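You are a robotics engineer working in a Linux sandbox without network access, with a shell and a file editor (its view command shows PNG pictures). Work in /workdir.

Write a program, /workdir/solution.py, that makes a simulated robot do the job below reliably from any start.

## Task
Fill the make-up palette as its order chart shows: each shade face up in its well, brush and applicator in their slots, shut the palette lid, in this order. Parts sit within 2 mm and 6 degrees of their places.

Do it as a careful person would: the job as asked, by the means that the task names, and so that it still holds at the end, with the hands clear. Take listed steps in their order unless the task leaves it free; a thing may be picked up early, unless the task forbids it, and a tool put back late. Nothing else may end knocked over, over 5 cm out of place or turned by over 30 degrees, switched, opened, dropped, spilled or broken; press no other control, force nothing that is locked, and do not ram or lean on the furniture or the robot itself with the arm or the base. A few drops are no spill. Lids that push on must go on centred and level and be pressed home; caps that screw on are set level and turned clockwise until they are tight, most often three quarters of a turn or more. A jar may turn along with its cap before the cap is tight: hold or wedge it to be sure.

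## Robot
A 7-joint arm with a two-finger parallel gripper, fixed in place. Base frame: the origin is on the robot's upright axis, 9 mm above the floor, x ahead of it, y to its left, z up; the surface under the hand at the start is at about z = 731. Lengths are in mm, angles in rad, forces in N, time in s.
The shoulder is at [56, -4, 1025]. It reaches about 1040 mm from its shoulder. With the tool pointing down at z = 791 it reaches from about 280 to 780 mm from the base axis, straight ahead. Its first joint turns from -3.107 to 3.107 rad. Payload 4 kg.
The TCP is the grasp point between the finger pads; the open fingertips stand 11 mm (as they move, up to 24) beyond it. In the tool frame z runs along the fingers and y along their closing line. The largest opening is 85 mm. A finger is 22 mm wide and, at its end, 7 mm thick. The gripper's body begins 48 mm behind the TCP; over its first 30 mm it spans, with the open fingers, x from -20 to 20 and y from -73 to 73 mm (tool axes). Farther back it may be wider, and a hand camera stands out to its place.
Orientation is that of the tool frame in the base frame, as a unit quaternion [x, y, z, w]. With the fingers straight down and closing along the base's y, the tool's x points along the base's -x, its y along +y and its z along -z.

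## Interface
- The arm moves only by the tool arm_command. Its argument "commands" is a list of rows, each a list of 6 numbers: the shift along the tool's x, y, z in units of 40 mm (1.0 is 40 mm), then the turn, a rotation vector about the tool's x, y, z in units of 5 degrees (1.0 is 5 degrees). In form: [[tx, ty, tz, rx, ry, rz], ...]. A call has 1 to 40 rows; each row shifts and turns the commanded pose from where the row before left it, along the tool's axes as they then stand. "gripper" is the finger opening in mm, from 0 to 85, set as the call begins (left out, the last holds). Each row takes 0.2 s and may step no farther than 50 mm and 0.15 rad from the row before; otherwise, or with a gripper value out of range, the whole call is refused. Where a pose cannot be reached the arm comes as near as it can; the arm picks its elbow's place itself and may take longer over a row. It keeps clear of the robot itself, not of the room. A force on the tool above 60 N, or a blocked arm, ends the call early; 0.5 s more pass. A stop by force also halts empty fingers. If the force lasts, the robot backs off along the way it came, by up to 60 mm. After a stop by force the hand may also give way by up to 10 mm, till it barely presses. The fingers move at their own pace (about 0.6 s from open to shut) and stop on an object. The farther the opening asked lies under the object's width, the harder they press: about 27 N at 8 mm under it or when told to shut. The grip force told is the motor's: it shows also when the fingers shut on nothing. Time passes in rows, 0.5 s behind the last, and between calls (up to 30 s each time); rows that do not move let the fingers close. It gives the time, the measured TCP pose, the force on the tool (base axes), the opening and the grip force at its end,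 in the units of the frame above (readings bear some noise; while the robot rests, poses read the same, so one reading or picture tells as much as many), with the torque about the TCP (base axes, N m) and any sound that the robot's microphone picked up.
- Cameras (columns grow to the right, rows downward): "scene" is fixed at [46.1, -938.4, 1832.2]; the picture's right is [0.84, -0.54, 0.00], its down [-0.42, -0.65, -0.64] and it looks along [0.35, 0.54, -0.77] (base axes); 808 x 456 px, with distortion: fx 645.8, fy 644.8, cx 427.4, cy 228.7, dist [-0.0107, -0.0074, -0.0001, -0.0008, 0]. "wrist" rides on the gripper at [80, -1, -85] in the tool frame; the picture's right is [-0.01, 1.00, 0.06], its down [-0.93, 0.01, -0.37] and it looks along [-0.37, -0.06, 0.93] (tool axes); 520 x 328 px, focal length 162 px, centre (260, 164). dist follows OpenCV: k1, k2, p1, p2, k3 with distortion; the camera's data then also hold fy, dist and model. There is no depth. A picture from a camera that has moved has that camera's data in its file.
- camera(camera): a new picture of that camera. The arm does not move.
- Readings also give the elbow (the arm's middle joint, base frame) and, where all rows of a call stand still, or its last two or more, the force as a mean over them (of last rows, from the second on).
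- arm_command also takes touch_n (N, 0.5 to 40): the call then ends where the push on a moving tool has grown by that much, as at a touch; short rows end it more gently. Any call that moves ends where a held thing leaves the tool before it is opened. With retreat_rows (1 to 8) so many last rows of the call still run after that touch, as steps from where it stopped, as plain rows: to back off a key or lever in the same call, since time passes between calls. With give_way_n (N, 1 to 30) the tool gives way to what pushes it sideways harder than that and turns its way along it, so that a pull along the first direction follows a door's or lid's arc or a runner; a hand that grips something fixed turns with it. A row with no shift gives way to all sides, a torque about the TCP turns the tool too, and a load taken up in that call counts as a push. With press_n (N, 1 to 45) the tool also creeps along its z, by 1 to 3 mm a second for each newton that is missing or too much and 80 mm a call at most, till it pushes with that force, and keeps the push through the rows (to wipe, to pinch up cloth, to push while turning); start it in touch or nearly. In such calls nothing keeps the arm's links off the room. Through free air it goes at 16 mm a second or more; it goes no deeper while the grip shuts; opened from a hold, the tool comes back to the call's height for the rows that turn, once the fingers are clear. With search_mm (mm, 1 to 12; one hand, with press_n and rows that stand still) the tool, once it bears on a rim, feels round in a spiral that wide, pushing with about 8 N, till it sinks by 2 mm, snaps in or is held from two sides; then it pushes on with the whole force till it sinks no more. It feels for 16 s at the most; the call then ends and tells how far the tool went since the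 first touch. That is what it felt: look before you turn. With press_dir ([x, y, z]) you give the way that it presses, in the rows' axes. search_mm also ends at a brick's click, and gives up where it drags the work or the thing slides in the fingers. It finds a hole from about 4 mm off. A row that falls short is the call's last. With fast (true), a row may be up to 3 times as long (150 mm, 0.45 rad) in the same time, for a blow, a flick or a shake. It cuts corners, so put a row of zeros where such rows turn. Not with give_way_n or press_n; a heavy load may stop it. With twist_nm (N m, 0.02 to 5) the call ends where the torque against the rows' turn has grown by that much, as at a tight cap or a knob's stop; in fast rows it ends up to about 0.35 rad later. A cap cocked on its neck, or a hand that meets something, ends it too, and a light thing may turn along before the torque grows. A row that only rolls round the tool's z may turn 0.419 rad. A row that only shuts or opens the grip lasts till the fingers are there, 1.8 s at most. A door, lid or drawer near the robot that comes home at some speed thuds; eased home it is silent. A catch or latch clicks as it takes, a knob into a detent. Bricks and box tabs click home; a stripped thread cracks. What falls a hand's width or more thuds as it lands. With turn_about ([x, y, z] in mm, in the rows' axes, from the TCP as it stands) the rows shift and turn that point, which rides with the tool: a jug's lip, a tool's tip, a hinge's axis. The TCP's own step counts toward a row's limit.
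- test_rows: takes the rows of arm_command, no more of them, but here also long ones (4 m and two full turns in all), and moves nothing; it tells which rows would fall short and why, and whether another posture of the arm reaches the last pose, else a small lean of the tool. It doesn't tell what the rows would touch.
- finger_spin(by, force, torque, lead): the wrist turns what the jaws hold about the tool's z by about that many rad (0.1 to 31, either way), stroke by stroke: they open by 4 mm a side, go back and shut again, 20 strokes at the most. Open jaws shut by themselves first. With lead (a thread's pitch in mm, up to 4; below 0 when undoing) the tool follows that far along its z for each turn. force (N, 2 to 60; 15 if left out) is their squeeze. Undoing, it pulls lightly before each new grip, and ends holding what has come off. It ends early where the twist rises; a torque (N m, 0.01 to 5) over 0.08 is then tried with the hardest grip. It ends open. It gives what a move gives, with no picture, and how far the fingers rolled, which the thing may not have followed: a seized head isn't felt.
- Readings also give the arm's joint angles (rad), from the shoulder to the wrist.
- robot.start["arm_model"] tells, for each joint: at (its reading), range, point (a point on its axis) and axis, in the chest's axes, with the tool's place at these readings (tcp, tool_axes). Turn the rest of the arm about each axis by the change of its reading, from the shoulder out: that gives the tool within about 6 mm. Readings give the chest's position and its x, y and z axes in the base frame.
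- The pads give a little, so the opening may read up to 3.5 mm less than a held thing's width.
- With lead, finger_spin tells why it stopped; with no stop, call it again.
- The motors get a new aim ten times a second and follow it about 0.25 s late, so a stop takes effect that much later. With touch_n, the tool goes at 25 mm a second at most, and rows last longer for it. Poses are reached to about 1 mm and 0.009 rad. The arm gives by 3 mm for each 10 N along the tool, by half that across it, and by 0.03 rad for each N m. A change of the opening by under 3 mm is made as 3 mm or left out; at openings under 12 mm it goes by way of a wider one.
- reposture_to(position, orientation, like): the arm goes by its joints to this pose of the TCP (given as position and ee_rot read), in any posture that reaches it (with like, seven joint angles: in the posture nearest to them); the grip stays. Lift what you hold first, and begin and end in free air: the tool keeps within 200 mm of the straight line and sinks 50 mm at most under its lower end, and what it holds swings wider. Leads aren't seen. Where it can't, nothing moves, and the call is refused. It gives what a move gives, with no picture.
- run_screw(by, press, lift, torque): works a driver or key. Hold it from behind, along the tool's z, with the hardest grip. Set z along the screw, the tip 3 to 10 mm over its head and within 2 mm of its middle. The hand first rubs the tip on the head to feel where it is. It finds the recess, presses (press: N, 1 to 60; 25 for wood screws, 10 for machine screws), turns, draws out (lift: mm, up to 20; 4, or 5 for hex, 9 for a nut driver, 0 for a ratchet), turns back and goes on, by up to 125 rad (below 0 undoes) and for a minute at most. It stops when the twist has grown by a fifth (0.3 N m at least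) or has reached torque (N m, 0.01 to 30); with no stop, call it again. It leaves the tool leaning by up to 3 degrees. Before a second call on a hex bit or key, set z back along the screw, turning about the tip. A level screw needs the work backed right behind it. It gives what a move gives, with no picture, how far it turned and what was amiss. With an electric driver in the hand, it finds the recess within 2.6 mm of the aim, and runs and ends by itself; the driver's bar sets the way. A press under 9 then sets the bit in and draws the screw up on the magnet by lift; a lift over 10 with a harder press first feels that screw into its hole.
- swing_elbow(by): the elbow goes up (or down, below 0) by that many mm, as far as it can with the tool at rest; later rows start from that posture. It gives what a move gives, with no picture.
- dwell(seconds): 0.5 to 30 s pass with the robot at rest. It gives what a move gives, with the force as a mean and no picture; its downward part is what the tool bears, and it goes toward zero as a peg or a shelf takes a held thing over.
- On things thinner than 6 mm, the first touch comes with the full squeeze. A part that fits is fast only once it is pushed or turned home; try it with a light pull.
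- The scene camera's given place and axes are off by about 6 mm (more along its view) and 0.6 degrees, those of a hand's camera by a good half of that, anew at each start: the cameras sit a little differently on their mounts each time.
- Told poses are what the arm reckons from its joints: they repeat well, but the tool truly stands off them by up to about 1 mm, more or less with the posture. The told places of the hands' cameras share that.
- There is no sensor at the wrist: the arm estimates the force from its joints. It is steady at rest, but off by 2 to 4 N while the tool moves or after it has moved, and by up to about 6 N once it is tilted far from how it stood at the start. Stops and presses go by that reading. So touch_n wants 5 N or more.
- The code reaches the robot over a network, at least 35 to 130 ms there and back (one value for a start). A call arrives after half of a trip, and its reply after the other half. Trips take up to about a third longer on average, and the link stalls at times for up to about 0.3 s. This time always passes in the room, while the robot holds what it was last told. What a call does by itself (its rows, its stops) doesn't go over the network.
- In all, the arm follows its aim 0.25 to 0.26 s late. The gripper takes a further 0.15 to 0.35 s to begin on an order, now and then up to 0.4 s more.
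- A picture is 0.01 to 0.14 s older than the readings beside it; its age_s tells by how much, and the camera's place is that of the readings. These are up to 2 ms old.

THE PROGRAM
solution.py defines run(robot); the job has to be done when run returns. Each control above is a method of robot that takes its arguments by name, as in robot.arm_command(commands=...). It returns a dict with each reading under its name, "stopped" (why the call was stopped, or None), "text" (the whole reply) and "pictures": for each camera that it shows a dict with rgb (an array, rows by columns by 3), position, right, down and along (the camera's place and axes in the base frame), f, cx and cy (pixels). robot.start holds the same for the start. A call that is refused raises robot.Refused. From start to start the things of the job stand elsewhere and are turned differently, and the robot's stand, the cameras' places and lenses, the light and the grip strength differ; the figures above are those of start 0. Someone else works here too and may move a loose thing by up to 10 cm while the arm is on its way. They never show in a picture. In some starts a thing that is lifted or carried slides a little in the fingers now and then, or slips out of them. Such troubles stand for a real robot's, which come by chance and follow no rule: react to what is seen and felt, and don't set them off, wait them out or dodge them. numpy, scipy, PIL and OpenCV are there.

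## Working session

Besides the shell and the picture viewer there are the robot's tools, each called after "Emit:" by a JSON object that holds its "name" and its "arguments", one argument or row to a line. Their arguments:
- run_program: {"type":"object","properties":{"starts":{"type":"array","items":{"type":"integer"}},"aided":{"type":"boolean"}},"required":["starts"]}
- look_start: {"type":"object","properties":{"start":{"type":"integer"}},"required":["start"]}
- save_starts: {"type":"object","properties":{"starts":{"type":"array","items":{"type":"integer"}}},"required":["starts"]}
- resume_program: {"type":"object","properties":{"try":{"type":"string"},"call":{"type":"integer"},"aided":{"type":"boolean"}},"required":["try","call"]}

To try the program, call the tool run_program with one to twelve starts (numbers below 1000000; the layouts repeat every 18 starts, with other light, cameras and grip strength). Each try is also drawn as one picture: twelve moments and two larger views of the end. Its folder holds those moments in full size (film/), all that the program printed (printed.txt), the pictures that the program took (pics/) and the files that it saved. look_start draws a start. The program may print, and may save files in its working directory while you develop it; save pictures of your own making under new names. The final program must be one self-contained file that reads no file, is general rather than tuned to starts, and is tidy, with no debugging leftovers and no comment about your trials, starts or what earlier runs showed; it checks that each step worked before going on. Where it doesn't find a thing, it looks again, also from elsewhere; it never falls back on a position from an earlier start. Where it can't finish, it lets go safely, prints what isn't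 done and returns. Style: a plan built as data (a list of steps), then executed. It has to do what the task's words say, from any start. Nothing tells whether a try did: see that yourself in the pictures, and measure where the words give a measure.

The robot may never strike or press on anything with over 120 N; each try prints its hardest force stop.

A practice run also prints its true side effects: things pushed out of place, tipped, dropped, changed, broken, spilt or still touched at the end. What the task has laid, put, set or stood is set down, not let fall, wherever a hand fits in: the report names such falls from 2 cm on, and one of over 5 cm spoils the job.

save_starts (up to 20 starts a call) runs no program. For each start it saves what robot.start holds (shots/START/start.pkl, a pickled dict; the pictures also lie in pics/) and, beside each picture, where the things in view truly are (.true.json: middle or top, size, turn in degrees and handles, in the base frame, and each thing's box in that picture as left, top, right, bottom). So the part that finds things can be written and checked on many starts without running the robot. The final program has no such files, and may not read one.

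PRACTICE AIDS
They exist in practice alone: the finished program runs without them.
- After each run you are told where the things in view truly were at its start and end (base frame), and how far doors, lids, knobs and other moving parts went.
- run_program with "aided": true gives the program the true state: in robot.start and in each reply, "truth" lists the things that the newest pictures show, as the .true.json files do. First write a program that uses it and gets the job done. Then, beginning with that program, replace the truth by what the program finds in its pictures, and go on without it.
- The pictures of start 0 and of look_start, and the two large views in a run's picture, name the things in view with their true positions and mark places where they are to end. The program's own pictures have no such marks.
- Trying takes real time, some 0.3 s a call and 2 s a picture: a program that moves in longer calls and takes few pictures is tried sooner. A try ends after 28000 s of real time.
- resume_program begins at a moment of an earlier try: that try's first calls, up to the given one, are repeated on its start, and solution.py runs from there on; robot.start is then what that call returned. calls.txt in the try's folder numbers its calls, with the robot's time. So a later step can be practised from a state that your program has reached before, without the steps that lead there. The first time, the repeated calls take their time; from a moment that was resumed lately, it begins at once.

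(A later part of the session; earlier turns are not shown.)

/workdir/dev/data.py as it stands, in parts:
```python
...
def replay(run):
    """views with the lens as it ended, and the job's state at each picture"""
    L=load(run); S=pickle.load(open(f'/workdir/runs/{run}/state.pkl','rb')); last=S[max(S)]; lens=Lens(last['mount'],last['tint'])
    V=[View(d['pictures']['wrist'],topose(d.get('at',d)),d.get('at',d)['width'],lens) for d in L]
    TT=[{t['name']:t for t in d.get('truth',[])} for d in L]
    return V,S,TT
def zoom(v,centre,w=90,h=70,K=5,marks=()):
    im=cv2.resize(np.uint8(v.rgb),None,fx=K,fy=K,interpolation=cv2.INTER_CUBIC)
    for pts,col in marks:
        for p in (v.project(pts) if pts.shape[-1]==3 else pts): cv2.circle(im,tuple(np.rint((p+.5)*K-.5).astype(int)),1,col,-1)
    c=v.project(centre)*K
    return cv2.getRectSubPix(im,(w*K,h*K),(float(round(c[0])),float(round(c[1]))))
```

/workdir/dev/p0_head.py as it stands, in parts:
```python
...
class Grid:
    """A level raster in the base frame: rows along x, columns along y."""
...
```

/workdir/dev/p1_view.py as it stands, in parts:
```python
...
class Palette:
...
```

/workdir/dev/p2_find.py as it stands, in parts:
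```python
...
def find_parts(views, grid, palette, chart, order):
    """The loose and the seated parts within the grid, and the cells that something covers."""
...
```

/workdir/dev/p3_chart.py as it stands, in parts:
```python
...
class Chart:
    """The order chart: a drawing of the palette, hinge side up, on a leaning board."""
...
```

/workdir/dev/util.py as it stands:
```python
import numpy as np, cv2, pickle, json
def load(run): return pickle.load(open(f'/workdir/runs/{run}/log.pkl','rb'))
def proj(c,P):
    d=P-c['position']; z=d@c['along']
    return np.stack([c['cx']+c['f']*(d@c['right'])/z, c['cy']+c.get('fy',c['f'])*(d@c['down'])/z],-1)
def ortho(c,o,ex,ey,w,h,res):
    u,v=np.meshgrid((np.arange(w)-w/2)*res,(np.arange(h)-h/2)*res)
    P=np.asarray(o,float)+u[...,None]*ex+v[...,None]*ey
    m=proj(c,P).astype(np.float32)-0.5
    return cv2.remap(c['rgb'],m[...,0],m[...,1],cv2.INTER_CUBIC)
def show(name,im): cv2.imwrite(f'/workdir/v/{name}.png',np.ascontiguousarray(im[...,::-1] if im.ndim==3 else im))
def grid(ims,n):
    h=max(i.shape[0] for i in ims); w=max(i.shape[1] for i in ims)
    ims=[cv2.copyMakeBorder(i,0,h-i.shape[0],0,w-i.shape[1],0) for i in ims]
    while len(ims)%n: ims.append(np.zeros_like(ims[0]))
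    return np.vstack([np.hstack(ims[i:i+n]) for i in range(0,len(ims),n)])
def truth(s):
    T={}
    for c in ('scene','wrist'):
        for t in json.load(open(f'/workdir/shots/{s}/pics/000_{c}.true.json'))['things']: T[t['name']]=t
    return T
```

```bash
cd /workdir/dev && cat p5_arm.py p4_room.py devlog.py
```

```text
# ----------------------------------------------------------------------------------------- arm

class Arm:
    """Moves the tool between poses. `aim` is the commanded pose, `at` the measured one."""

    def __init__(self, robot):
        self.robot, self.lens = robot, Lens()
        self.aim = np.zeros(6)
        self.read(robot.start)
        self.aim = self.at.copy()
        model = robot.start["arm_model"]
        joints = np.array(model["point"], float)
        self.shoulder = robot.start["chest position"] + at_height(joints[0], joints[1, 2])
        self.span = np.linalg.norm(joints[[3, 5]] - joints[[1, 3]], axis=1).sum()
        self.wrist = np.linalg.norm(model["tcp"] - joints[5])

    def read(self, reply):
        axes = Rotation.from_quat(reply["ee_rot"]).as_matrix() @ FINGERS_DOWN
        yaw, tilt, roll = Rotation.from_matrix(axes).as_euler("ZYX")
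        self.at = pose(reply["position"], self.aim[3] + wrap(yaw - self.aim[3]), -tilt, roll)
        self.width, self.joints = reply["width"], np.array(reply["joint angles"], float)
        self.reply = reply

    def bearing(self, point):
        return np.arctan2(point[..., 1] - self.shoulder[1], point[..., 0] - self.shoulder[0])

    @property
    def easy_way(self):
        """The sense of yaw in which the last joint has the most room."""
        return -np.sign(self.joints[2])

    def reaches(self, poses):
        offset = poses[..., :3] - self.wrist * tool_axes(poses)[..., 2] - self.shoulder
        stretch = np.linalg.norm(offset, axis=-1) / self.span
        yaw = self.easy_way * (poses[..., 3] - np.arctan2(offset[..., 1], offset[..., 0]))
        elbow = 2 * np.arccos(stretch.clip(max=1))
        return (stretch > 0.34) & (stretch < 0.985) & (np.abs(yaw - 0.6 * elbow) < 2.75)

    def move(self, *targets, step=45.0, turn=0.14, **options):
        """Go through the poses in straight lines. False if something ended the move early."""
        path = line_through([self.aim, *targets], step, turn)
        path = np.vstack([path, path[-1:]])
        axes = tool_axes(path)
        shifts = np.einsum("nji,nj->ni", axes[:-1], np.diff(path[:, :3], axis=0))
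        turns = Rotation.from_matrix(axes[:-1].transpose(0, 2, 1) @ axes[1:]).as_rotvec()
        rows = np.hstack([shifts / 40, turns / (5 * DEG)]).tolist()
        for first in range(0, len(rows), 40):
            stretch = path[first:first + 41]
            reply = self.robot.arm_command(commands=rows[first:first + 40], **options)
            self.aim = stretch[len(stretch) // 2]
            self.read(reply)
            self.aim = stretch[-1]
            if reply["stopped"] or "out of reach" in reply["text"]:
                line = line_through(stretch, 0.1, 0.002)
                gaps = np.linalg.norm((line - self.at) * [1, 1, 1, 50, 50, 50], axis=1)
                self.aim = line[gaps.argmin()] if gaps.min() < 3 else self.at.copy()
                return False
        return True

    def go(self, *targets, **options):
        if not self.move(*targets, **options):
            raise Trouble(self.reply["stopped"] or "a pose is out of reach")

    def feel_down(self, depth, step=2.0):
        """Sink by up to `depth`. True if the tool touched something."""
        arrived = self.move(shifted(self.aim, -depth * UP), step=step, touch_n=6)
        if not arrived and not self.reply["stopped"]:
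            raise Trouble("a pose is out of reach")
        return not arrived

    def press(self, force):
        """Push along the tool with this force, from a touch, and then ease off."""
        self.read(self.robot.arm_command(commands=[[0.0] * 6] * 10, press_n=force))
        self.aim = shifted(self.aim, (self.at[2] - self.aim[2] - ARM_GIVE * force) * UP)
        self.go(shifted(self.aim, (ARM_GIVE * force + 16) * UP), step=8.0)
        self.renew_aim()

    def grip(self, opening):
        """Set the opening and wait until the fingers are there or held up."""
        for _ in range(4):
            before = self.width
            self.read(self.robot.arm_command(commands=[[0.0] * 6], gripper=float(opening)))
            if min(abs(self.width - opening), abs(self.width - before)) < 0.5:
                break

    def reposture(self, target, like):
        try:
            reply = self.robot.reposture_to(
                position=target[:3].tolist(), like=[float(angle) for angle in like],
                orientation=Rotation.from_matrix(tool_axes(target)).as_quat().tolist())
        except self.robot.Refused:
            return False
        self.aim = target
        self.read(reply)
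        if reply["stopped"]:
            self.aim = self.at.copy()
        return not reply["stopped"]

    def renew_aim(self):
        """Rows are relative, so stops blur the commanded pose; this sets it exactly again."""
        self.reposture(self.aim, self.joints)

    def free_wrist(self):
        """Take a posture in which the last joint can turn far both ways."""
        side = np.sign(self.joints[6])
        for place in ([450, 0, 1050], [520, 0, 1080], [430, 130, 1050], [430, -130, 1050]):
            for k in (side, -side):
                like = [-0.8 * k, 0.7, -1.6 * k, 1.55, -2.45 * k, -1.6, -0.8 * k]
                if self.reposture(pose(place), like) and abs(self.joints[6]) < 1.4:
                    return
            self.move(pose(place))
        raise Trouble("the arm finds no posture that frees its wrist")

    def look(self):
        picture = self.robot.camera(camera="wrist")["pictures"]["wrist"]
        return View(picture, self.at, self.width, self.lens)


# ----------------------------------------------------------------------------------- obstacles

def flat_pixels(views, level):
    """For each view, the pixels that show something low: the other views agree on its colour."""
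    grid = Grid((100, -850), (1050, 850), 4.0)
    floor = grid.points(level)
    usual, count = mosaic(views, floor)
    agrees = [view.sees(floor)
              & (np.linalg.norm(shade(view.colours(floor)) - shade(usual), axis=-1) < 6)
              for view in views]
    flat = np.sum(agrees, axis=0) >= np.maximum(3, 0.75 * count)
    pixels = np.dstack(np.indices(views[0].rgb.shape[:2])[::-1])
    return [(flat & agree)[grid.index(view.on_plane(pixels, level * UP))]
            for view, agree in zip(views, agrees)]


class Room:
    """The tall things that the hand keeps clear of: the lid, the chart and whatever else stands
    on the table. The last is the space through which no view shows the table or a flat thing."""

    CELL, LOW, HIGH = 6.0, 54.0, 200.0

    def __init__(self, views, palette, chart, lid, parts):
        self.palette, self.chart, self.lid = palette, chart, lid
        self.grid = Grid((100, -850), (1050, 850), self.CELL)
        floor = self.grid.points(palette.table)

        def carve(cells, height, see_through):
            cells = cells.copy()
            for view, image in zip(views, see_through):
                cells[cells] = sample(image, view.project(floor[cells] + height * UP)) < 0.5
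            return cells

        bare = [is_bare(view.lab) for view in views]
        flat = np.logical_or(bare, flat_pixels(views, palette.table + 7))
        bare, flat = ([cv2.erode(np.float32(mask), disc(1)) * view.open_pixels(4.0)
                       for view, mask in zip(views, masks)] for masks in (bare, flat))
        covered = (np.any([view.sees(floor) for view in views], axis=0) & ~chart.hides(floor)
                   & (np.linalg.norm(self.grid.xy, axis=-1) > 320) & (palette.jig_gap(floor) > 10))
        for part in parts:
            covered &= part.gap(floor, palette.scale) > 10
        solid = []
        for height in np.arange(0, self.HIGH + 60, self.CELL):
            covered = carve(covered, height, bare) & (height <= self.HIGH)
            solid.append(carve(covered, height, flat) if height > 15 else covered)
        things, _ = ndimage.label(np.dstack(solid))
        high = np.bincount(things[..., int(self.LOW / self.CELL):].ravel(), minlength=things.max() + 1)
        self.distance = (ndimage.distance_transform_edt((things == 0) | (high[things] < 8)) - 1) * self.CELL

    def things_gap(self, points):
        height = points[..., 2] - self.palette.table
        level = np.clip(height / self.CELL, 0, self.distance.shape[2] - 1)
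        return self.distance[(*self.grid.index(points), level.astype(int))]

    def lid_gap(self, points):
        """A lid that leans back may sink on to its stop, so it takes up that whole sector."""
        local = self.palette.local(points) - [HINGE, 0, 0]
        last = LID_STOP if self.lid > 100 * DEG else self.lid + 3 * DEG
        angle = np.clip(np.arctan2(local[..., 0], local[..., 2]) + np.pi / 2, self.lid - DEG, last)
        c, s = np.cos(angle), np.sin(angle)
        in_lid = np.stack([local[..., 2] * s - local[..., 0] * c, local[..., 1],
                           local[..., 0] * s + local[..., 2] * c], -1)
        return self.palette.scale * box_gap(in_lid, (0, -CASE_HALF[1], 0),
                                            (CLASP[0] + 2, CASE_HALF[1], LID_THICKNESS))

    def chart_gap(self, points):
        local = self.chart.local(points)
        height = points[..., 2] - self.chart.point([CHART_TOP, 0, 0])[2]
        return np.maximum(height, self.chart.scale * np.maximum(
            local[..., 2], np.abs(local[..., 1]) - CHART_HALF_WIDTH)) - 3

    def clearance(self, poses, opening, laden=False):
        """For each pose, the hand's least distance from anything tall."""
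        poses = np.atleast_2d(poses)
        points = (hand_points(int(opening), laden) @ tool_axes(poses).transpose(0, 2, 1)
                  + poses[:, None, :3])
        return np.min([gap(points) for gap in (self.things_gap, self.lid_gap, self.chart_gap)],
                      axis=(0, 2))


import pickle as _pickle, traceback as _tb
np.set_printoptions(precision=2, suppress=True, linewidth=200)
_run = run
class _Robot:
    def __init__(s, r):
        s.r = r; s.start = r.start; s.Refused = r.Refused; s.log = [r.start]; s.last = r.start; s.n = 0; s.f = open('dev.txt', 'w')
        s.truth = {t['name']: t for t in r.start.get('truth', [])}
    def __getattr__(s, name):
        def call(**kw):
            try:
                d = getattr(s.r, name)(**kw)
            except s.r.Refused as e:
                note('REFUSED', name, str(e)[:200]); raise
            s.n += 1
            s.truth.update({t['name']: t for t in d.get('truth', [])})
            if name == 'camera':
                d['at'] = s.last; _snap(len(s.log)); s.log.append(d); note('   #%d picture %d' % (s.n, len(s.log) - 1))
            elif 'position' in d:
                s.last = d
                extra = {k: v for k, v in d.items() if k not in s.start and not k.startswith(('joints allow', 'mean force', 'stopped in'))}
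                note('   #%d' % s.n, name[:4], len(kw.get('commands', [])), {k: round(v, 1) for k, v in kw.items() if np.isscalar(v)}, 't', d['clock'], d['position'], 'w', d['width'], 'F', d['ft_force'], 'q7', round(d['joint angles'][6], 1), (d['stopped'] or '')[8:50], 'SHORT' if 'out of reach' in d['text'] else '', extra or '')
            return d
        return call
def note(*a):
    print(*a, file=_R.f, flush=True)
def true(name):
    return _R.truth.get(name)
def run(robot):
    global _R
    _R = _Robot(robot)
    try:
        _run(_R)
    except Exception:
        print(_tb.format_exc()); note(_tb.format_exc())
    finally:
        _pickle.dump(_R.log, open('log.pkl', 'wb'))
        if _J: _pickle.dump(_STATE, open('state.pkl', 'wb'))
NAMES=['pink blusher','brown bronzer']+[n+' eyeshadow' for n in 'cream pink teal orange purple black gold red brown'.split()]+['eye brush','sponge applicator']
def true(name):
    t = _R.truth.get(name)
    return t and 'TRUE %s' % [t.get(k) for k in (('now',) if 'now' in t else ('centre', 'yaw', 'tilt'))]

_J = []; _STATE = {}
_init = Job.__init__
def _jinit(self, robot):
    _init(self, robot); _J.append(self)
Job.__init__ = _jinit
def _snap(n):
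    if _J:
        j = _J[0]; p = j.palette
        _STATE[n] = dict(mount=j.arm.lens.mount.copy(), tint=j.arm.lens.tint.copy(), palette=p and (p.centre.copy(), p.yaw, p.scale), hang=j.hang, filled=set(j.filled), order=j.order, held=j.held and j.held.well, chart=j.chart and (j.chart.centre, j.chart.yaw, j.chart.slope, j.chart.scale), aim=j.arm.aim.copy())
Part.__repr__ = lambda p: 'P(%s %s y%.1f w%d d%.1f p%.1f b%.1f)' % (p.kind, p.centre.round(1), p.yaw / DEG, p.well, p.doubt, p.pitch / DEG, p.bank / DEG)
Palette.__repr__ = lambda p: 'Pal(%s y%.2f s%.3f)' % (p.centre.round(1), p.yaw / DEG, p.scale)
Grasp.__repr__ = lambda g: 'G(%s %s w%.1f o%.0f tw%.0f %s)' % (g.pose[:3].round(1), (g.pose[3:] / DEG).round(), g.width, g.opening, g.twist / DEG, bool(g.square))
def note(*a):
    print(*[round(float(x), 2) if isinstance(x, (float, np.floating)) else x for x in a], file=_R.f, flush=True)

_plan = make_plan
def make_plan():
    p = _plan()
    return p if ONLY is None else p[:5] + [s for w in ONLY for s in p if s.arguments == (w,)]
```

```bash
cd /workdir && grep -E "^(grasp|aside|TROUBLE|STEP|floor|pick|seat|proud)" runs/019_start19/dev.txt | cut -c1-200 | sed -n '6,34p'; echo ...; grep -E "^(seat 0|proud)" runs/019_start19/dev.txt | cut -c1-200
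```

```text
STEP fill the hinge-side oblong well
grasp G([489.1 566.2 763.9] [44.  0.  0.] w35.7 o51 tw0 False)
floor 0.31
pick 35.6 35.69 0.31 TRUE [[477.0, 554.0, 748.0], -47.0, 0]
aside TRUE [[470.0, 547.0, 748.0], -37.0, 0]
grasp G([469.2 545.5 761.3] [-37.   0.   0.] w48.3 o63 tw90 False)
floor 0.19
pick 48.0 48.28 0.19 TRUE [[469.0, 546.0, 748.0], -37.0, 0]
aside TRUE [[480.0, 561.0, 748.0], 109.0, 0]
grasp G([480.  559.8 761.3] [109.   0.   0.] w48.3 o63 tw90 False)
floor 0.39
pick 48.0 48.28 0.39 TRUE [[480.0, 561.0, 748.0], 109.0, 0]
aside TRUE [[500.0, 561.0, 748.0], 108.0, 0]
grasp G([500.4 560.1 761.3] [108.   0.   0.] w48.3 o63 tw90 False)
floor 0.29
pick 48.0 48.28 0.29 TRUE [[501.0, 561.0, 748.0], 108.0, 0]
aside TRUE [[500.0, 561.0, 748.0], 108.0, 0]
grasp G([500.2 559.9 761.3] [108.   0.   0.] w48.3 o63 tw90 False)
floor 0.49
pick 48.0 48.28 0.49 TRUE [[501.0, 561.0, 748.0], 108.0, 0]
aside TRUE [[500.0, 561.0, 748.0], 108.0, 0]
TROUBLE the part cannot be taken squarely
grasp G([500.3 559.8 761.3] [108.   0.   0.] w48.3 o63 tw90 False)
floor 0.39
pick 48.0 48.28 0.39 TRUE [[500.0, 561.0, 748.0], 108.0, 0]
aside TRUE [[501.0, 561.0, 748.0], 108.0, 0]
grasp G([500.3 560.2 761.3] [108.   0.   0.] w48.3 o63 tw90 False)
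floor 0.29
pick 48.0 48.28 0.29 TRUE [[500.0, 562.0, 748.0], 108.0, 0]
...
proud -0.07
seat 0 [ 0.32 -0.33 -5.09] [-1.84  2.71 -0.4 ] -3.84 0.79 11.0 TRUE [[500.0, 561.0, 748.0], 108.0, 0]
proud -0.07
proud -0.07
proud -0.17
seat 0 [ 2.68 -1.08 -5.54] [-1.74  5.52 -1.82] -2.72 0.64 11.09 TRUE [[500.0, 561.0, 748.0], 108.0, 0]
proud -2.97
proud -0.17
proud 0.13
proud 0.03
```

```bash
cd /workdir && cat dev/data.py dev/pic.py; grep -n -B8 -A3 "^grasp G(\[500.4" runs/019_start19/dev.txt | cut -c1-200 | head -30; ls runs/019_start19 | head
```

```text
import glob,sys,time
from util import *
for f in sorted(glob.glob('/workdir/dev/p[0-9]*.py')): exec(compile(open(f).read(),f,'exec'))
np.set_printoptions(precision=2,suppress=True,linewidth=200)
SETS=['010_start0','010_start1','010_start14','011_start3','011_start5','011_start6','011_start15','011_start16','008_start2','008_start4','008_start7','008_start13','008_start17','009_start12','009_start8','009_start9','009_start10','009_start11']
def topose(d):
    e=Rotation.from_matrix(Rotation.from_quat(d['ee_rot']).as_matrix()@FINGERS_DOWN).as_euler('ZYX')*[1,-1,1]
    return np.r_[d['position'],e]
def dataset(run):
    L=load(run); mount=Lens()
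    V=[View(d['pictures']['wrist'],topose(d.get('at',d)),d.get('at',d)['width'],mount) for d in L]
    T={t['name']:t for d in L for t in d['truth']}
    mount.tint=table_tint(V[:8])
    return V,T
def calibrated(run):
    V,T=dataset(run); m,c,y,s=pickle.load(open(f'/workdir/dev/cal_{run}.pkl','rb')); V[0].lens.mount[:]=m
    return V,T,Palette(c,y,s)
def torgb(lab): return (cv2.cvtColor(np.float32(lab),cv2.COLOR_Lab2RGB)*255).astype(np.uint8)
NAMES=['pink blusher','brown bronzer']+[n+' eyeshadow' for n in 'cream pink teal orange purple black gold red brown'.split()]+['eye brush','sponge applicator']
KIND=lambda n:'round' if 'eyeshadow' in n else 'oblong' if n in('pink blusher','brown bronzer') else 'tool' if n in('eye brush','sponge applicator') else None
def getchart(run,V,T,P):
    C=find_chart(V,P)
    if C is None:
        t=T.get('palette order chart') or truth(int(run.split('start')[1])).get('palette order chart')
        if t is None: return Chart(P.centre+turned([300,0,105],P.yaw),P.yaw,60*DEG,1.7)
        k=t['size'][0]/247.3; y=np.radians(t['yaw']+90); C=Chart(np.array(t['centre'])-k*turned([17.8,0,7.8],y),y,60*DEG,k)
    return C
note=lambda *a:None; true=lambda n:None
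def replay(run):
    """views with the lens as it ended, and the job's state at each picture"""
    L=load(run); S=pickle.load(open(f'/workdir/runs/{run}/state.pkl','rb')); last=S[max(S)]; lens=Lens(last['mount'],last['tint'])
    V=[View(d['pictures']['wrist'],topose(d.get('at',d)),d.get('at',d)['width'],lens) for d in L]
    TT=[{t['name']:t for t in d.get('truth',[])} for d in L]
    return V,S,TT
def zoom(v,centre,w=90,h=70,K=5,marks=()):
    im=cv2.resize(np.uint8(v.rgb),None,fx=K,fy=K,interpolation=cv2.INTER_CUBIC)
    for pts,col in marks:
        for p in (v.project(pts) if pts.shape[-1]==3 else pts): cv2.circle(im,tuple(np.rint((p+.5)*K-.5).astype(int)),1,col,-1)
    c=v.project(centre)*K
    return cv2.getRectSubPix(im,(w*K,h*K),(float(round(c[0])),float(round(c[1]))))
from data import *
# pic.py run:n[:well] ...  zoomed crops round a part
ims=[]; cache={}
for a in sys.argv[1:]:
    run,n,w=a.split(':'); n=int(n)
    if run not in cache: cache[run]=replay(run)
    V,S,TT=cache[run]
    if ',' in w: c=np.r_[[float(x) for x in w.split(',')],S[n]['palette'][0][2]-8]
    else: c=np.array(next(T[NAMES[int(w)]]['centre'] for T in TT[n::-1] if NAMES[int(w)] in T))
    ims.append(zoom(V[n],c,100,90,3))
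show('a',grid(ims,min(4,len(ims))))
154-   #87 arm_ 1 {'gripper': 85.0} t 153.3 [500.3, 559.9, 893.8] w 85.2 F [1.6, 2.7, -0.8] q7 -0.3   
155-   #88 picture 18
156-locate 0 P(oblong [500.5 560.4 752.1] y20.0 w0 d7.2 p0.0 b0.0)
157-fitted P(oblong [500.4 560.1 752. ] y17.9 w0 d7.2 p0.4 b0.4) 1.0 TRUE [[500.0, 561.0, 748.0], 108.0, 0]
158-   #89 repo 0 {} t 154.4 [500.3, 559.9, 893.8] w 85.2 F [1.6, 2.6, -0.9] q7 -0.3   
159-   #90 arm_ 1 {'gripper': 63.3} t 155.7 [500.3, 559.9, 893.8] w 63.2 F [1.6, 2.7, -0.8] q7 -0.3   
160-route [[500.0, 560.0, 793.0]]
161-   #91 arm_ 9 {} t 158.0 [499.8, 560.2, 793.1] w 63.2 F [-1.7, 1.3, -1.3] q7 0.8   
162:grasp G([500.4 560.1 761.3] [108.   0.   0.] w48.3 o63 tw90 False)
163-   #92 arm_ 17 {'touch_n': 6} t 161.8 [500.2, 560.2, 761.6] w 63.2 F [-0.3, -0.9, 1.2] q7 0.7 in row 16: the force on the tool changed b  
164-floor 0.29
165-   #93 arm_ 2 {} t 162.8 [500.4, 560.5, 764.8] w 63.2 F [-2.2, 2.4, -2.4] q7 0.7   
--
393-   #243 arm_ 1 {'gripper': 85.0} t 398.3 [500.6, 560.5, 893.8] w 85.2 F [0.4, 1.5, -0.5] q7 -0.3   
394-   #244 picture 27
395-locate 0 P(oblong [500.4 560.5 752.1] y20.0 w0 d7.2 p0.0 b0.0)
396-fitted P(oblong [500.4 560.3 752. ] y18.2 w0 d7.2 p0.5 b0.3) 1.0 TRUE [[500.0, 561.0, 748.0], 108.0, 0]
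397-   #245 repo 0 {} t 399.5 [499.2, 560.2, 893.4] w 85.2 F [-1.7, 2.5, -1.5] q7 -0.3   
398-   #246 arm_ 1 {'gripper': 63.3} t 400.7 [499.6, 560.1, 893.9] w 63.2 F [-1.3, 3.2, -1.4] q7 -0.3   
399-route [[500.0, 560.0, 793.0]]
400-   #247 arm_ 9 {} t 403.1 [500.4, 560.2, 793.5] w 63.2 F [-0.8, 0.9, -2.1] q7 0.7   
401:grasp G([500.4 560.3 761.3] [108.   0.   0.] w48.3 o63 tw90 False)
402-   #248 arm_ 17 {'touch_n': 6} t 406.6 [500.3, 560.5, 761.6] w 63.2 F [-0.7, 0.6, 1.3] q7 0.7 in row 15: the force on the tool changed b  
403-floor 0.29
404-   #249 arm_ 2 {} t 407.6 [499.9, 560.7, 764.9] w 63.2 F [-0.3, 1.2, -1.5] q7 0.7   
--
709-   #449 arm_ 1 {'gripper': 85.0} t 725.3 [500.0, 559.7, 893.9] w 85.2 F [-0.8, 1.2, -2.7] q7 -0.3   
710-   #450 picture 39
711-locate 0 P(oblong [498.9 560.1 752.1] y20.0 w0 d7.3 p0.0 b0.0)
712-fitted P(oblong [500.4 559.9 752.1] y18.4 w0 d7.3 p0.2 b0.2) 1.0 TRUE [[500.0, 561.0, 748.0], 108.0, 0]
calls.txt
dev.txt
film
film.png
log.pkl
pics
printed.txt
solution.py
state.pkl
```

```bash
cd /workdir/dev && cat p1_view.py p2_find.py p3_chart.py
```

```text
# -------------------------------------------------------------------------------------- vision

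@dataclass
class Lens:
    """What is learnt about the hand camera: the error of its mount (a shift and a turn in its
    own axes) and the tint that it gives the bare table."""
    mount: np.ndarray = field(default_factory=lambda: np.zeros(6))
    tint: np.ndarray = field(default_factory=lambda: np.zeros(3))


class View:
    """A picture of the hand camera, with the pose and the opening at which it was taken."""

    def __init__(self, picture, tool, opening, lens):
        self.rgb = np.asarray(picture["rgb"], np.float32)
        self.told_place = np.array(picture["position"], float)
        self.told_axes = np.array([picture[k] for k in ("right", "down", "along")], float).T
        self.focal = picture["f"]
        self.centre = np.array([picture["cx"], picture["cy"]]) - 0.5
        self.tool, self.opening, self.lens = tool, opening, lens
        self.masks = {}

    def camera(self, mount=None):
        mount = self.lens.mount if mount is None else mount
        return (self.told_place + self.told_axes @ mount[:3],
                self.told_axes @ cv2.Rodrigues(mount[3:])[0])

    @property
    def place(self):
        return self.camera()[0]

    def project(self, points, mount=None):
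        place, axes = self.camera(mount)
        local = (points - place) @ axes
        return self.centre + self.focal * local[..., :2] / np.maximum(local[..., 2:], 1e-2)

    def on_plane(self, pixels, point, normal=UP):
        place, axes = self.camera()
        rays = (pixels - self.centre) / self.focal @ axes[:, :2].T + axes[:, 2]
        return place + rays * ((point - place) @ normal) / np.minimum(rays @ normal, -1e-3)[..., None]

    def open_pixels(self, margin):
        """1 where the hand, grown by `margin`, does not cover the picture."""
        if margin not in self.masks:
            mask = np.zeros(self.rgb.shape[:2], np.float32)
            mask[1:-1, 1:-1] = 1
            axes = tool_axes(self.tool)
            for low, high in hand_boxes(self.opening)[:SEEN_BOXES]:
                limits = zip(np.subtract(low, margin), np.add(high, margin))
                corners = np.array(list(itertools.product(*limits))) @ axes.T + self.tool[:3]
                pixels = np.clip(self.project(corners), -4000, 4000)
                cv2.fillConvexPoly(mask, cv2.convexHull(np.rint(pixels).astype(np.int32)), 0)
            self.masks[margin] = mask
        return self.masks[margin]

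    def sees(self, points, margin=4.0):
        return sample(self.open_pixels(margin), self.project(points)) > 0.99

    def colours(self, points):
        return sample(self.lab, self.project(points))

    @cached_property
    def coarse(self):
        """Logarithms of the colours at a quarter of the size, and where they may show the table."""
        logs = np.log(cv2.blur(self.rgb, (5, 5))[2::4, 2::4] + 2)
        rows, columns = np.indices(logs.shape[:2]) * 4 + 2
        spots = self.on_plane(np.dstack([columns, rows]), TABLE_GUESS * UP)
        span = np.linalg.norm(spots[..., :2], axis=-1)
        return logs, (span > 280) & (span < 1000) & (self.open_pixels(4.0)[2::4, 2::4] > 0)

    @cached_property
    def lab(self):
        """Lab colours as they would be in even light on a neutral grey table."""
        logs, usable = self.coarse
        plain = usable & (np.linalg.norm(tints(logs) - self.lens.tint, axis=-1) < 0.06)
        level = np.percentile(logs[plain if plain.sum() > 50 else usable].mean(1), 60)
        table = np.float32(self.lens.tint + np.full(logs.shape, level))
        for sigma in (20, 10, 5):
            excess = logs - table
            plain = np.float32(usable & (np.linalg.norm(tints(excess), axis=-1) < 0.04)
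                               & (np.abs(excess.mean(-1)) < 0.25))
            table += (cv2.GaussianBlur(excess * plain[..., None], (0, 0), sigma)
                      / (cv2.GaussianBlur(plain, (0, 0), sigma)[..., None] + 0.05))
        table = np.exp(cv2.resize(table, self.rgb.shape[1::-1]))
        return cv2.cvtColor(np.clip(0.6 * self.rgb / table, 0, 1), cv2.COLOR_RGB2Lab)


def tints(logs):
    return logs - logs.mean(-1, keepdims=True)


def table_tint(views):
    """The commonest tint among the brighter pixels."""
    logs = np.vstack([view.coarse[0][view.coarse[1]] for view in views])
    spread = tints(logs[logs.sum(1) > np.percentile(logs.sum(1), 30)])
    tint = np.median(spread, axis=0)
    for _ in range(4):
        distance = np.linalg.norm(spread - tint, axis=1)
        tint = spread[distance <= np.percentile(distance, 60)].mean(0)
    return tint


def sample(image, pixels):
    """The image's values at any array of pixels; zero outside the image."""
    flat = np.clip(np.float32(pixels).reshape(-1, 2), -9, 9999)
    rows = np.resize(flat, (len(flat) // 256 + 1, 256, 2))
    values = cv2.remap(image, rows, None, cv2.INTER_LINEAR).reshape(-1, *image.shape[2:])
    return values[:len(flat)].reshape(pixels.shape[:-1] + image.shape[2:])


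def find_edges(view, image, points, normals, span, least, margin=1.5):
    """Look along each outline normal, `span` pixels each way, for the steepest rise of `image`.
    Gives the indices of the points that have one, its pixels and the normals in the picture."""
    pixels = view.project(points)
    along = view.project(points + 0.3 * np.cross(UP, normals)) - pixels
    across = along[:, ::-1] * [1, -1]
    across /= np.maximum(np.linalg.norm(across, axis=1, keepdims=True), 1e-9)
    across *= np.sign(np.sum(across * (view.project(points + 0.3 * normals) - pixels), 1))[:, None]
    steps = np.arange(-span - 1.5, span + 1.51, 0.25)
    lines = pixels[:, None] + steps[:, None] * across[:, None]
    seen = sample(view.open_pixels(margin), lines).min(1) > 0.99
    slope = 4 * ndimage.gaussian_filter1d(sample(image, lines), 2.2, axis=1, order=1)[:, 5:-5]
    best = slope.argmax(1)
    found = np.flatnonzero(seen & (best > 0) & (best < slope.shape[1] - 1) & (slope.max(1) > least))
    before, peak, after = (slope[found, best[found] + k] for k in (-1, 0, 1))
    offset = steps[5 + best[found]] + 0.125 * (before - after) / (before - 2 * peak + after - 1e-9)
    return found, pixels[found] + offset[:, None] * across[found], across[found]


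def mosaic(views, points):
    """The colours that most views show at these points, and how many views show them."""
    seen = np.array([view.sees(points) for view in views])
    layers = np.sort(np.where(seen[..., None], [view.colours(points) for view in views], np.inf), 0)
    count = seen.sum(0)
    middle = [np.take_along_axis(layers, k[None, ..., None], 0)[0]
              for k in (np.maximum(count - 1, 0) // 2, count // 2)]
    return np.float32(np.where(count[..., None] > 0, sum(middle) / 2, BARE)), count


# ------------------------------------------------------------------------------------- palette

@dataclass
class Palette:
    centre: np.ndarray      # middle of the case's top face
    yaw: float              # direction from the front edge to the hinge
    scale: float

    @property
    def table(self):
        return self.centre[2] - CASE_TOP * self.scale

    def point(self, local):
        return self.centre + self.scale * turned(local, self.yaw)

    def local(self, points):
        return turned(points - self.centre, -self.yaw) / self.scale

    def size(self, kind):
        return self.scale * np.array(PART_SIZE[kind])

    def seat(self, well):
        """The middle of the top face of the part that sits in this well."""
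        kind, a, b = WELLS[well]
        return self.point([a, b, PART_SIZE[kind][2] - WELL_DEPTH])

    def part_top(self, kind, point):
        """How high the top of a part is that lies flat at this place."""
        if self.case_gap(point) > 0:
            return self.table + self.size(kind)[2]
        seats = np.array([self.seat(i) for i, well in enumerate(WELLS) if well[0] == kind])
        if np.linalg.norm((seats - point)[:, :2], axis=1).min() < 4:
            return seats[0, 2]
        return self.centre[2] + self.size(kind)[2]

    def case_gap(self, points):
        return self.scale * box_gap(self.local(points)[..., :2], np.negative(CASE_HALF), CASE_HALF)

    def jig_gap(self, points):
        half = np.add(CASE_HALF, JIG_RIM)
        return self.scale * box_gap(self.local(points)[..., :2], -half, half)

    def on_lid(self, angle, out, side=0.0, over=0.0):
        """The point `out` from the hinge and `over` the lid's inner side, with the lid at `angle`."""
        c, s = np.cos(angle), np.sin(angle)
        return self.point(np.stack(np.broadcast_arrays(
            HINGE - out * c + over * s, side, out * s + over * c), -1))


def spot_palette(views):
    """Rough place of the palette: a pink plate in a dark frame. Gives it with a score up to 2."""
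    grid = Grid((250, -650), (950, 650), 4.0)
    lab, _ = mosaic(views, grid.points(TABLE_GUESS + CASE_TOP))
    dark = np.clip((56 - lab[..., 0]) / 10, 0, 1) * (lab[..., 0] > 20) * (lab[..., 1] < 4)
    pink = np.clip(lab[..., 1] / 5, 0, 1) * (lab[..., 1] < 20) * (lab[..., 2] < 14)
    offsets = Grid((-160, -160), (161, 161), grid.cell).points(0.0)
    best = (-np.inf, None)
    for yaw, scale in itertools.product(np.arange(-90, 90, 3) * DEG, (0.92, 1.0, 1.08)):
        beyond = (np.abs(turned(offsets, -yaw)[..., :2]) / scale - CASE_HALF).max(-1)
        inside, frame, around = (((beyond > a) & (beyond <= b)).astype(np.float32)
                                 for a, b in ((-99, 0), (2, 12), (20, 32)))
        inside, frame, around = (m / m.sum() for m in (inside, frame, around))
        score = (cv2.filter2D(pink.astype(np.float32), -1, inside - frame)
                 + cv2.filter2D(dark.astype(np.float32), -1, frame - around))
        spot = np.unravel_index(score.argmax(), score.shape)
        if score[spot] > best[0]:
            centre = at_height(grid.xy[spot], TABLE_GUESS + CASE_TOP)
            facing = yaw if heading(yaw) @ centre > 0 else wrap(yaw + np.pi)
            best = (score[spot], Palette(centre, facing, scale))
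    return best[1], best[0]


def palette_edges(view, palette, empty, span, margin=1.5):
    """Edges of the case and of its empty wells: their points in the palette, pixels and normals."""
    light = np.log(view.lab[..., 0] + 10)
    points, normals = box_outline(*CASE_HALF, corner=8.0, spacing=3.0)
    far = np.sum((palette.local(view.place) - points) * normals, 1) < 0
    outlines = [(points[far], normals[far], -light - 0.02 * view.lab[..., 1], 0.04)]
    if len(empty):
        rims = [part_outline(WELLS[i][0], WELL_PLAY) for i in empty]
        outlines.append((np.vstack([p + [*WELLS[i][1:], 0] for i, (p, _) in zip(empty, rims)]),
                         np.vstack([n for _, n in rims]), light, 0.02))
    edges = []
    for points, normals, image, least in outlines:
        found, pixels, across = find_edges(view, image, palette.point(points),
                                           turned(normals, palette.yaw), span, least, margin)
        edges.append((points[found], pixels, across))
    return [np.vstack(column) for column in zip(*edges)]


def fit_palette(views, palette, empty, spans, free):
    """Fit the first `free` of: x, y, yaw, scale, the camera's mount and the height, to the edges.
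    Gives the palette, the share of the edges that agree with it, and their number."""
    mount = views[0].lens.mount
    state = np.r_[palette.centre[:2], palette.yaw, palette.scale, mount, palette.centre[2]]
    doubt = np.array([30, 30, 0.3, 0.1, 5, 5, 8, 0.01, 0.01, 0.01, 20])[:free]
    prior = np.r_[state[:4], np.zeros(6), state[10]][:free]

    def unpack(values):
        full = np.r_[values, state[free:]]
        return Palette(full[[0, 1, 10]], full[2], full[3]), full[4:10]

    def misses(values, edges):
        guess, guess_mount = unpack(values)
        return np.concatenate(
            [np.sum((view.project(guess.point(local), guess_mount) - pixels) * across, 1)
             for view, (local, pixels, across) in zip(views, edges)]
            + [0.3 * (values - prior) / doubt])

    for span in spans:
        edges = [palette_edges(view, palette, empty, span, 1.5 if span < 3 else 5) for view in views]
        fit = least_squares(misses, state[:free], x_scale=doubt, loss="cauchy",
                            f_scale=0.2 * span, args=(edges,))
        state[:free] = fit.x
        palette, mount[:] = unpack(fit.x)
    agree = np.abs(fit.fun[:-free]) < 0.7
    return palette, agree.sum() / max(len(agree), 1), agree.sum()


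def find_lid(views, palette, low, high):
    """The lid's angle between `low` and `high`, from the gold clasp on its edge, or None."""
    angles = np.arange(low, high, 0.5 * DEG)
    middles = palette.on_lid(angles[:, None], CLASP[0], 0.0, CLASP[1])
    left = palette.scale * heading(palette.yaw + np.pi / 2)
    score = 0.0
    for view in views:
        across = np.cross(middles - view.place, left)
        across *= 9 / np.linalg.norm(across, axis=-1, keepdims=True)
        points = np.hstack([middles + np.outer([-13, -6, 0, 6, 13, -25, 25], left),
                            middles - across, middles + across])
        gold = view.colours(points)[..., 2]
        excess = np.sort(gold[:, :5], 1)[:, 1] - np.sort(gold[:, 5:], 1)[:, 2]
        score += np.clip(excess, 0, 15) * view.sees(points, 1.5).all(1)
    score = ndimage.gaussian_filter1d(score, 2.0)
    return min(angles[score.argmax()], LID_STOP) if score.max() > 12 else None


# --------------------------------------------------------------------------------------- parts

@dataclass(eq=False)
class Part:
    kind: str
    centre: np.ndarray      # middle of the top face
    yaw: float              # direction of the long side; for a tool, of its tip
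    well: int = -1          # where the chart wants it; -1 for a spare
    doubt: float = 0.0      # how badly its shape and colour match
    pitch: float = 0.0
    bank: float = 0.0

    def point(self, local, scale):
        axes = Rotation.from_euler("ZYX", [self.yaw, self.pitch, self.bank]).as_matrix()
        return self.centre + scale * np.asarray(local, float) @ axes.T

    def gap(self, points, scale):
        """Level distance of points from the part's outline."""
        local = turned(points - self.centre, -self.yaw)[..., :2]
        half = scale * np.array(PART_SIZE[self.kind][:2]) / 2
        if self.kind == "round":
            return np.linalg.norm(local, axis=-1) - half[0]
        return box_gap(local, -half, half)


def is_bare(lab):
    return (np.hypot(lab[..., 1], lab[..., 2]) < 6.5) & (lab[..., 0] > BARE[0] - 15)


def shade(lab):
    """Colours in a space where distance tells shades apart and depends little on the light."""
    rgb = cv2.cvtColor(np.float32(lab).reshape(1, -1, 3), cv2.COLOR_Lab2RGB).reshape(np.shape(lab))
    hue = tints(rgb)
    strength = np.hypot(np.linalg.norm(hue, axis=-1, keepdims=True), 0.13)
    return np.concatenate([0.3 * lab[..., :1], 25 * hue / strength], -1)


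def colour_spots(kind):
    """Points at which to read the colours of a part's body and of its tip."""
    ring, _ = circle_outline(1.0, 6)
    if kind == "tool":
        return np.array([ring * [10, 1.5, 0] + HANDLE_MIDDLE, ring * 1.5 + TIP_MIDDLE])
    return np.array([ring * 4, ring * 7])


def find_shapes(lab, cell, kind, least, shades=None):
    """Patches of a part's shape that are even inside and differ from all that surrounds them;
    a tool must also have the given shades. Gives scores, places and directions, the best first."""
    length, width, _ = PART_SIZE[kind]
    if kind == "round":
        points, normals = circle_outline(width / 2, 12)
    else:
        points, normals = box_outline(length / 2, width / 2, corner=4.5, spacing=9.0)
    inner, outer, cores = points - 4.5 * normals, points + (1.5 + width / 9) * normals, 0 * points
    pad = int(40 / cell)
    padded = cv2.copyMakeBorder(lab, *[pad] * 4, cv2.BORDER_REPLICATE)
    likeness = []
    if kind == "tool":
        keep = np.abs(inner[:, 0] - HANDLE_END) > 3
        inner, outer = inner[keep], outer[keep]
        cores = np.where(inner[:, :1] > HANDLE_END, TIP_MIDDLE, HANDLE_MIDDLE)
        handle, tip = (np.clip((limit - np.linalg.norm(shade(padded) - wanted, axis=-1)) / 4, 0, 1)
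                       for wanted, limit in zip(shades, (9, 12.5)))
        likeness = [(handle, (-17, 0, 0)), (handle, (3, 0, 0)), (tip, TIP_MIDDLE)]
    padded[..., 0] *= 0.7

    def offset(image, point, yaw):
        i, j, _ = pad + np.rint(turned(point, yaw) / cell).astype(int)
        return image[i:i + lab.shape[0], j:j + lab.shape[1]]

    def contrasts(others, yaw):
        return np.array([cv2.transform(cv2.absdiff(offset(padded, a, yaw), offset(padded, b, yaw)),
                                       np.ones((1, 3))) for a, b in zip(inner, others)])

    yaws = np.arange(0, {"round": 1, "oblong": 180, "tool": 360}[kind], 10) * DEG
    scores = []
    for yaw in yaws:
        steps = contrasts(outer, yaw)
        clear = steps / (steps + 3 + contrasts(cores, yaw).mean(0))
        score = clear.mean(0) - clear.std(0)
        for image, point in likeness:
            score *= offset(image, point, yaw)
        scores.append(score)
    best, turn = np.max(scores, axis=0), np.argmax(scores, axis=0)
    peaks = np.argwhere((best > least) & (best >= cv2.dilate(best, disc(14 / cell))))
    return sorted(((best[i, j], (i, j), yaws[turn[i, j]]) for i, j in peaks), reverse=True)


def find_parts(views, grid, palette, chart, order):
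    """The loose and the seated parts within the grid, and the cells that something covers."""
    points = grid.points(palette.table + 7.5 * palette.scale)
    lab, _ = mosaic(views, points)
    bare = np.float32(is_bare(lab) | (palette.jig_gap(points) < 0))
    in_the_open = cv2.blur(bare, (int(110 / grid.cell),) * 2) > 0.45
    wanted = [("round", 0.55, None), ("oblong", 0.55, None)]
    wanted += [("tool", 0.4, order[i]) for i, well in enumerate(WELLS) if well[0] == "tool"]
    shapes = [(score, spot, yaw, kind) for kind, least, shades in wanted
              for score, spot, yaw in find_shapes(lab, grid.cell / palette.scale, kind, least, shades)]
    parts = []
    for score, spot, yaw, kind in sorted(shapes, key=lambda shape: (shape[3] == "tool", -shape[0])):
        part = Part(kind, points[spot], yaw)
        spots = part.point(colour_spots(kind), palette.scale)
        if (not in_the_open[spot] or chart.hides(part.centre)
                or any(other.gap(spots, palette.scale).min() < 0 for other in parts)):
            continue
        colours = np.median(lab[grid.index(spots)], axis=1)
        unlike = np.linalg.norm(order - shade(colours), axis=-1).max(1)
        unlike[[well[0] != kind for well in WELLS]] = np.inf
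        around = bare[grid.index(part.point(part_outline(kind, 9.0)[0], palette.scale))].mean()
        part.well = int(unlike.argmin()) if unlike.min() < 9 or kind == "tool" else -1
        part.doubt = min(unlike.min(), 9) + 20 * (1 - score) + 6 * (1 - around)
        if part.doubt < (21 if kind == "tool" else 16):
            parts.append(part)
    eye = np.mean([view.place for view in views], axis=0)
    for part in parts:
        for _ in range(2):
            ray = part.centre - eye
            part.centre = eye + ray * (palette.part_top(part.kind, part.centre) - eye[2]) / ray[2]
    return parts, points[~is_bare(lab)]


def fit_part(views, part, scale, doubt, spans=(5, 3, 2)):
    """Fit a pan's coloured face, or a tool's handle, to its edges. `doubt` says how far the part
    may be from the guess: along, across, up, and in yaw, pitch and bank.
    Gives the part and the share of its outline that agrees with it."""
    points, normals = part_outline(part.kind, -PAN_RIM)
    if part.kind == "tool":
        points, normals = box_outline(HANDLE_END - HANDLE_MIDDLE[0], 5.0, spacing=1.2)
        points += HANDLE_MIDDLE
    doubt = np.r_[doubt, 0.5]
    images, outlines = [], []
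    for view in views:
        body = np.median(view.colours(part.point(colour_spots(part.kind)[0], scale)), axis=0)
        images.append(np.linalg.norm((view.lab - body) * np.float32([0.7, 1, 1]), axis=-1))
        # A dark handle's walls look like its top, so on the camera's side its foot is the edge.
        facing = turned(normals, part.yaw) * (view.place - part.point(points, scale))
        foot = (facing.sum(1) > 0) & (part.kind == "tool") & (body[0] < 40)
        outlines.append(points - np.outer(foot, UP) * PART_SIZE[part.kind][2])

    def unpack(values):
        return replace(part, centre=part.centre + turned(values[:3], part.yaw),
                       yaw=part.yaw + values[3], pitch=values[4], bank=values[5])

    def misses(values, edges, usual):
        guess = unpack(values)
        pixels_off = np.concatenate(
            [np.sum((view.project(guess.point(outline[found] + values[6] * normals[found], scale))
                     - pixels) * across, 1)
             for view, outline, (found, pixels, across) in zip(views, outlines, edges)])
        softened = np.sign(pixels_off) * usual * np.sqrt(np.log1p((pixels_off / usual) ** 2))
        return np.r_[softened, 0.3 * values / doubt]

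    values = np.zeros(7)
    for span in spans:
        guess = unpack(values)
        edges = [find_edges(view, image, guess.point(outline, scale), turned(normals, guess.yaw),
                            span, 1.0, 0.7) for view, image, outline in zip(views, images, outlines)]
        fit = least_squares(misses, values, x_scale=doubt, args=(edges, 0.2 * span))
        values = fit.x
    return unpack(values), np.sum(np.abs(fit.fun[:-7]) < 0.48) / (len(points) * len(views))


def slide_in_jaws(view, part, scale):
    """How far a held part sits along the jaws from where it is thought to be."""
    length, width, height = PART_SIZE[part.kind]
    if part.kind == "tool":
        ends = ((0.5 - length / 2, 1 - height), (HANDLE_END, 0), (length / 2 - 0.5, -1))
        points = np.array([(x, y, z) for x, z in ends for y in np.linspace(-3, 3, 5)])
        normals = np.tile([1.0, 0, 0], (len(points), 1))
    else:
        (face, normals), (body, out) = part_outline(part.kind, -PAN_RIM), part_outline(part.kind)
        ends, near = np.abs(normals[:, 0]) > 0.6, out[:, 0] < -0.6
        points = np.vstack([face[ends] - FACE_DROP * UP, body[near] - height * UP])
        normals = np.vstack([normals[ends], out[near]])
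    slides = np.arange(-9, 9, 0.1)
    points = points + slides[:, None, None] * [1, 0, 0]
    inner, edge, outer = (view.colours(part.point(points + k * normals, scale)) for k in (-0.8, 0, 0.8))
    steps = np.sum((outer - edge) * (edge - inner), -1).clip(0) ** 0.25
    score = ndimage.gaussian_filter1d(steps.mean(1), 3) * (1 - 0.04 * np.abs(slides))
    return scale * slides[score.argmax()]


# --------------------------------------------------------------------------------------- chart

@dataclass
class Chart:
    """The order chart: a drawing of the palette, hinge side up, on a leaning board."""
    centre: np.ndarray
    yaw: float
    slope: float
    scale: float

    @property
    def axes(self):
        return Rotation.from_euler("ZY", [self.yaw, -self.slope]).as_matrix()

    def point(self, local):
        return self.centre + self.scale * np.asarray(local, float) @ self.axes.T

    def local(self, points):
        return (points - self.centre) @ self.axes / self.scale

    def hides(self, points):
        local = self.local(points)
        return (local[..., 2] < 3) & (np.abs(local[..., 1]) < CHART_HALF_WIDTH + 10)


def chart_discs(view, guess):
    """The drawn round wells that a view shows: their places in the drawing and their pixels."""
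    wells = np.array([(a, b, 0.0) for kind, a, b in WELLS if kind == "round"])
    grid = Grid((-130, -240), (130, 240), 1.5)
    lab, _ = mosaic([view], guess.point(grid.points(0.0)))
    discs = np.array([at_height(grid.xy[spot], 0.0)
                      for _, spot, _ in find_shapes(lab, grid.cell, "round", 0.6)]).reshape(-1, 3)
    best = (6, None, None)
    for middle, zoom in itertools.product(discs, np.arange(0.75, 1.3, 0.05)):
        gaps = np.linalg.norm((middle + zoom * (wells - wells.mean(0)))[:, None] - discs, axis=-1)
        hit = gaps.min(1) < 10
        if hit.sum() > best[0]:
            best = (hit.sum(), wells[hit], view.project(guess.point(discs[gaps.argmin(1)[hit]])))
    return best[1:]


def find_chart(views, palette):
    """The chart behind the palette, or None unless two views show its round wells."""
    guess = Chart(palette.centre + turned([300, 0, 105], palette.yaw), palette.yaw, 60 * DEG, 1.65)
    sightings = [(view, *chart_discs(view, guess)) for view in views]
    sightings = [sighting for sighting in sightings if sighting[1] is not None]
    if len(sightings) < 2:
        return None
    prior = np.r_[guess.centre, guess.yaw, guess.slope, guess.scale]
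    doubt = np.array([100, 100, 100, 0.3, 0.2, 0.2])

    def misses(values):
        chart = Chart(values[:3], *values[3:])
        return np.concatenate([(view.project(chart.point(wells)) - pixels).ravel()
                               for view, wells, pixels in sightings] + [(values - prior) / doubt])

    fit = least_squares(misses, prior, x_scale=doubt, loss="soft_l1")
    return Chart(fit.x[:3], *fit.x[3:]) if np.median(np.abs(fit.fun)) < 2 else None


def read_order(views, chart):
    """The shades of body and tip that the chart shows in each well, or None if one is hidden."""
    order = []
    for kind, a, b in WELLS:
        lab, count = mosaic(views, chart.point(colour_spots(kind) + [a, b, 0]))
        if count.min() == 0:
            return None
        order.append(shade(np.median(lab, axis=1)))
    return np.array(order)
```

```bash
cd /workdir/dev && cat > t20.py <<'E'
from data import *
V,S,TT=replay('019_start19'); n=18
s=S[n]; P=Palette(*s['palette']); C=Chart(*s['chart']); order=s['order']
c=np.array([500.,560,752])
seen,cl=find_parts([V[n]],Grid(c-160,c+160,1.5),P,C,order)
for p in seen: print(p.kind,p.centre,p.well,round(p.doubt,1))
show('a',zoom(V[n],c,200,150,4,[(cl[::3],(255,0,0))]))
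E
python t20.py
```

```text
round [473.44 476.53 752.05] 9 3.7
round [539.28 490.   752.05] 10 7.0
round [355.22 581.28 752.05] 7 3.7
oblong [500.37 560.33 752.05] 0 7.2
```

View /workdir/v/a.png

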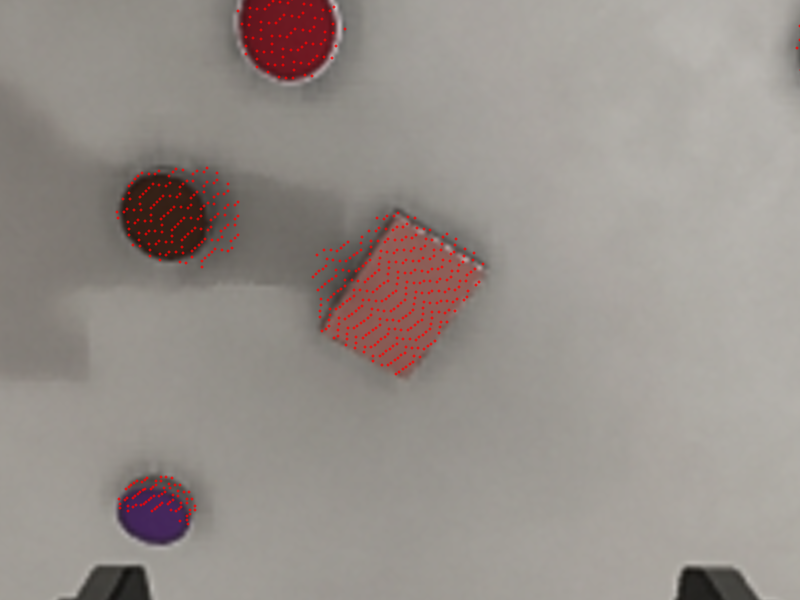

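```bash
cd /workdir && python - <<'E'
import re,glob,numpy as np
rows=[]
for f in glob.glob('runs/019_*/dev.txt')+glob.glob('runs/018_*/dev.txt'):
    for l in open(f):
        if l.startswith('seat'):
            x=[float(v) for v in re.findall(r'-?\d+\.?\d*(?:e[-+]?\d+)?',l.split('TRUE')[0].split('None')[0])]
            if 'start19' in f and x[0]==0: continue
            rows.append(x)
R=np.array(rows); np.set_printoptions(precision=2,suppress=True,linewidth=200)
for name,m in (('oblong',R[:,0]<2),('round',(R[:,0]>=2)&(R[:,0]<11)),('tool',R[:,0]>=11)):
    print(name,m.sum()); print(np.percentile(R[m][:,1:],[0,2,50,98,100],axis=0))
P=[float(l.split()[1]) for f in glob.glob('runs/019_*/dev.txt')+glob.glob('runs/018_*/dev.txt') for l in open(f) if l.startswith('proud')]
print(np.sort(P)[[0,1,2,3,len(P)//2,-3,-2,-1]],len(P))
E
```

```text
oblong 45
[[-0.81 -1.54 -1.68 -0.59 -0.91 -2.02 -1.07  0.81  0.34]
 [-0.76 -1.52 -1.42 -0.41 -0.9  -1.13 -1.01  0.83  0.45]
 [ 0.26 -0.33  0.35  0.04  0.26  0.26  0.52  0.97  2.16]
 [ 1.2   0.5   1.36  0.55  1.14  1.8   1.66  1.    4.77]
 [ 1.24  0.65  1.68  0.81  1.17  2.59  2.01  1.    4.85]]
round 216
[[ -1.16  -0.87  -2.87  -0.59  -4.19 -17.2   -1.39   0.67   0.46]
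 [ -0.96  -0.63  -1.39  -0.03  -2.2   -2.72  -0.97   0.85   0.6 ]
 [  0.1    0.04   0.51  -0.     0.04  -0.15   0.78   1.     1.87]
 [  0.79   0.56   1.99   0.17   1.6    1.27   2.42   1.     4.16]
 [  0.89   0.77   2.2    6.14   8.29   1.48   2.94   1.     4.58]]
tool 40
[[-1.07 -0.04 -0.13 -1.06 -0.12 -0.04 -0.09  0.57  1.5 ]
 [-1.   -0.01 -0.12 -0.69 -0.11 -0.04 -0.07  0.59  1.55]
 [ 0.31  0.85 -0.04 -0.03 -0.01 -0.02 -0.02  0.8   2.94]
 [ 1.5   2.16  0.13  0.62  0.06  0.04  0.16  0.96  6.36]
 [ 1.55  2.41  0.14  0.71  0.08  0.06  0.18  0.99  6.73]]
[-2.97 -0.25 -0.22 -0.21 -0.07  0.2   0.28  0.51] 48
```

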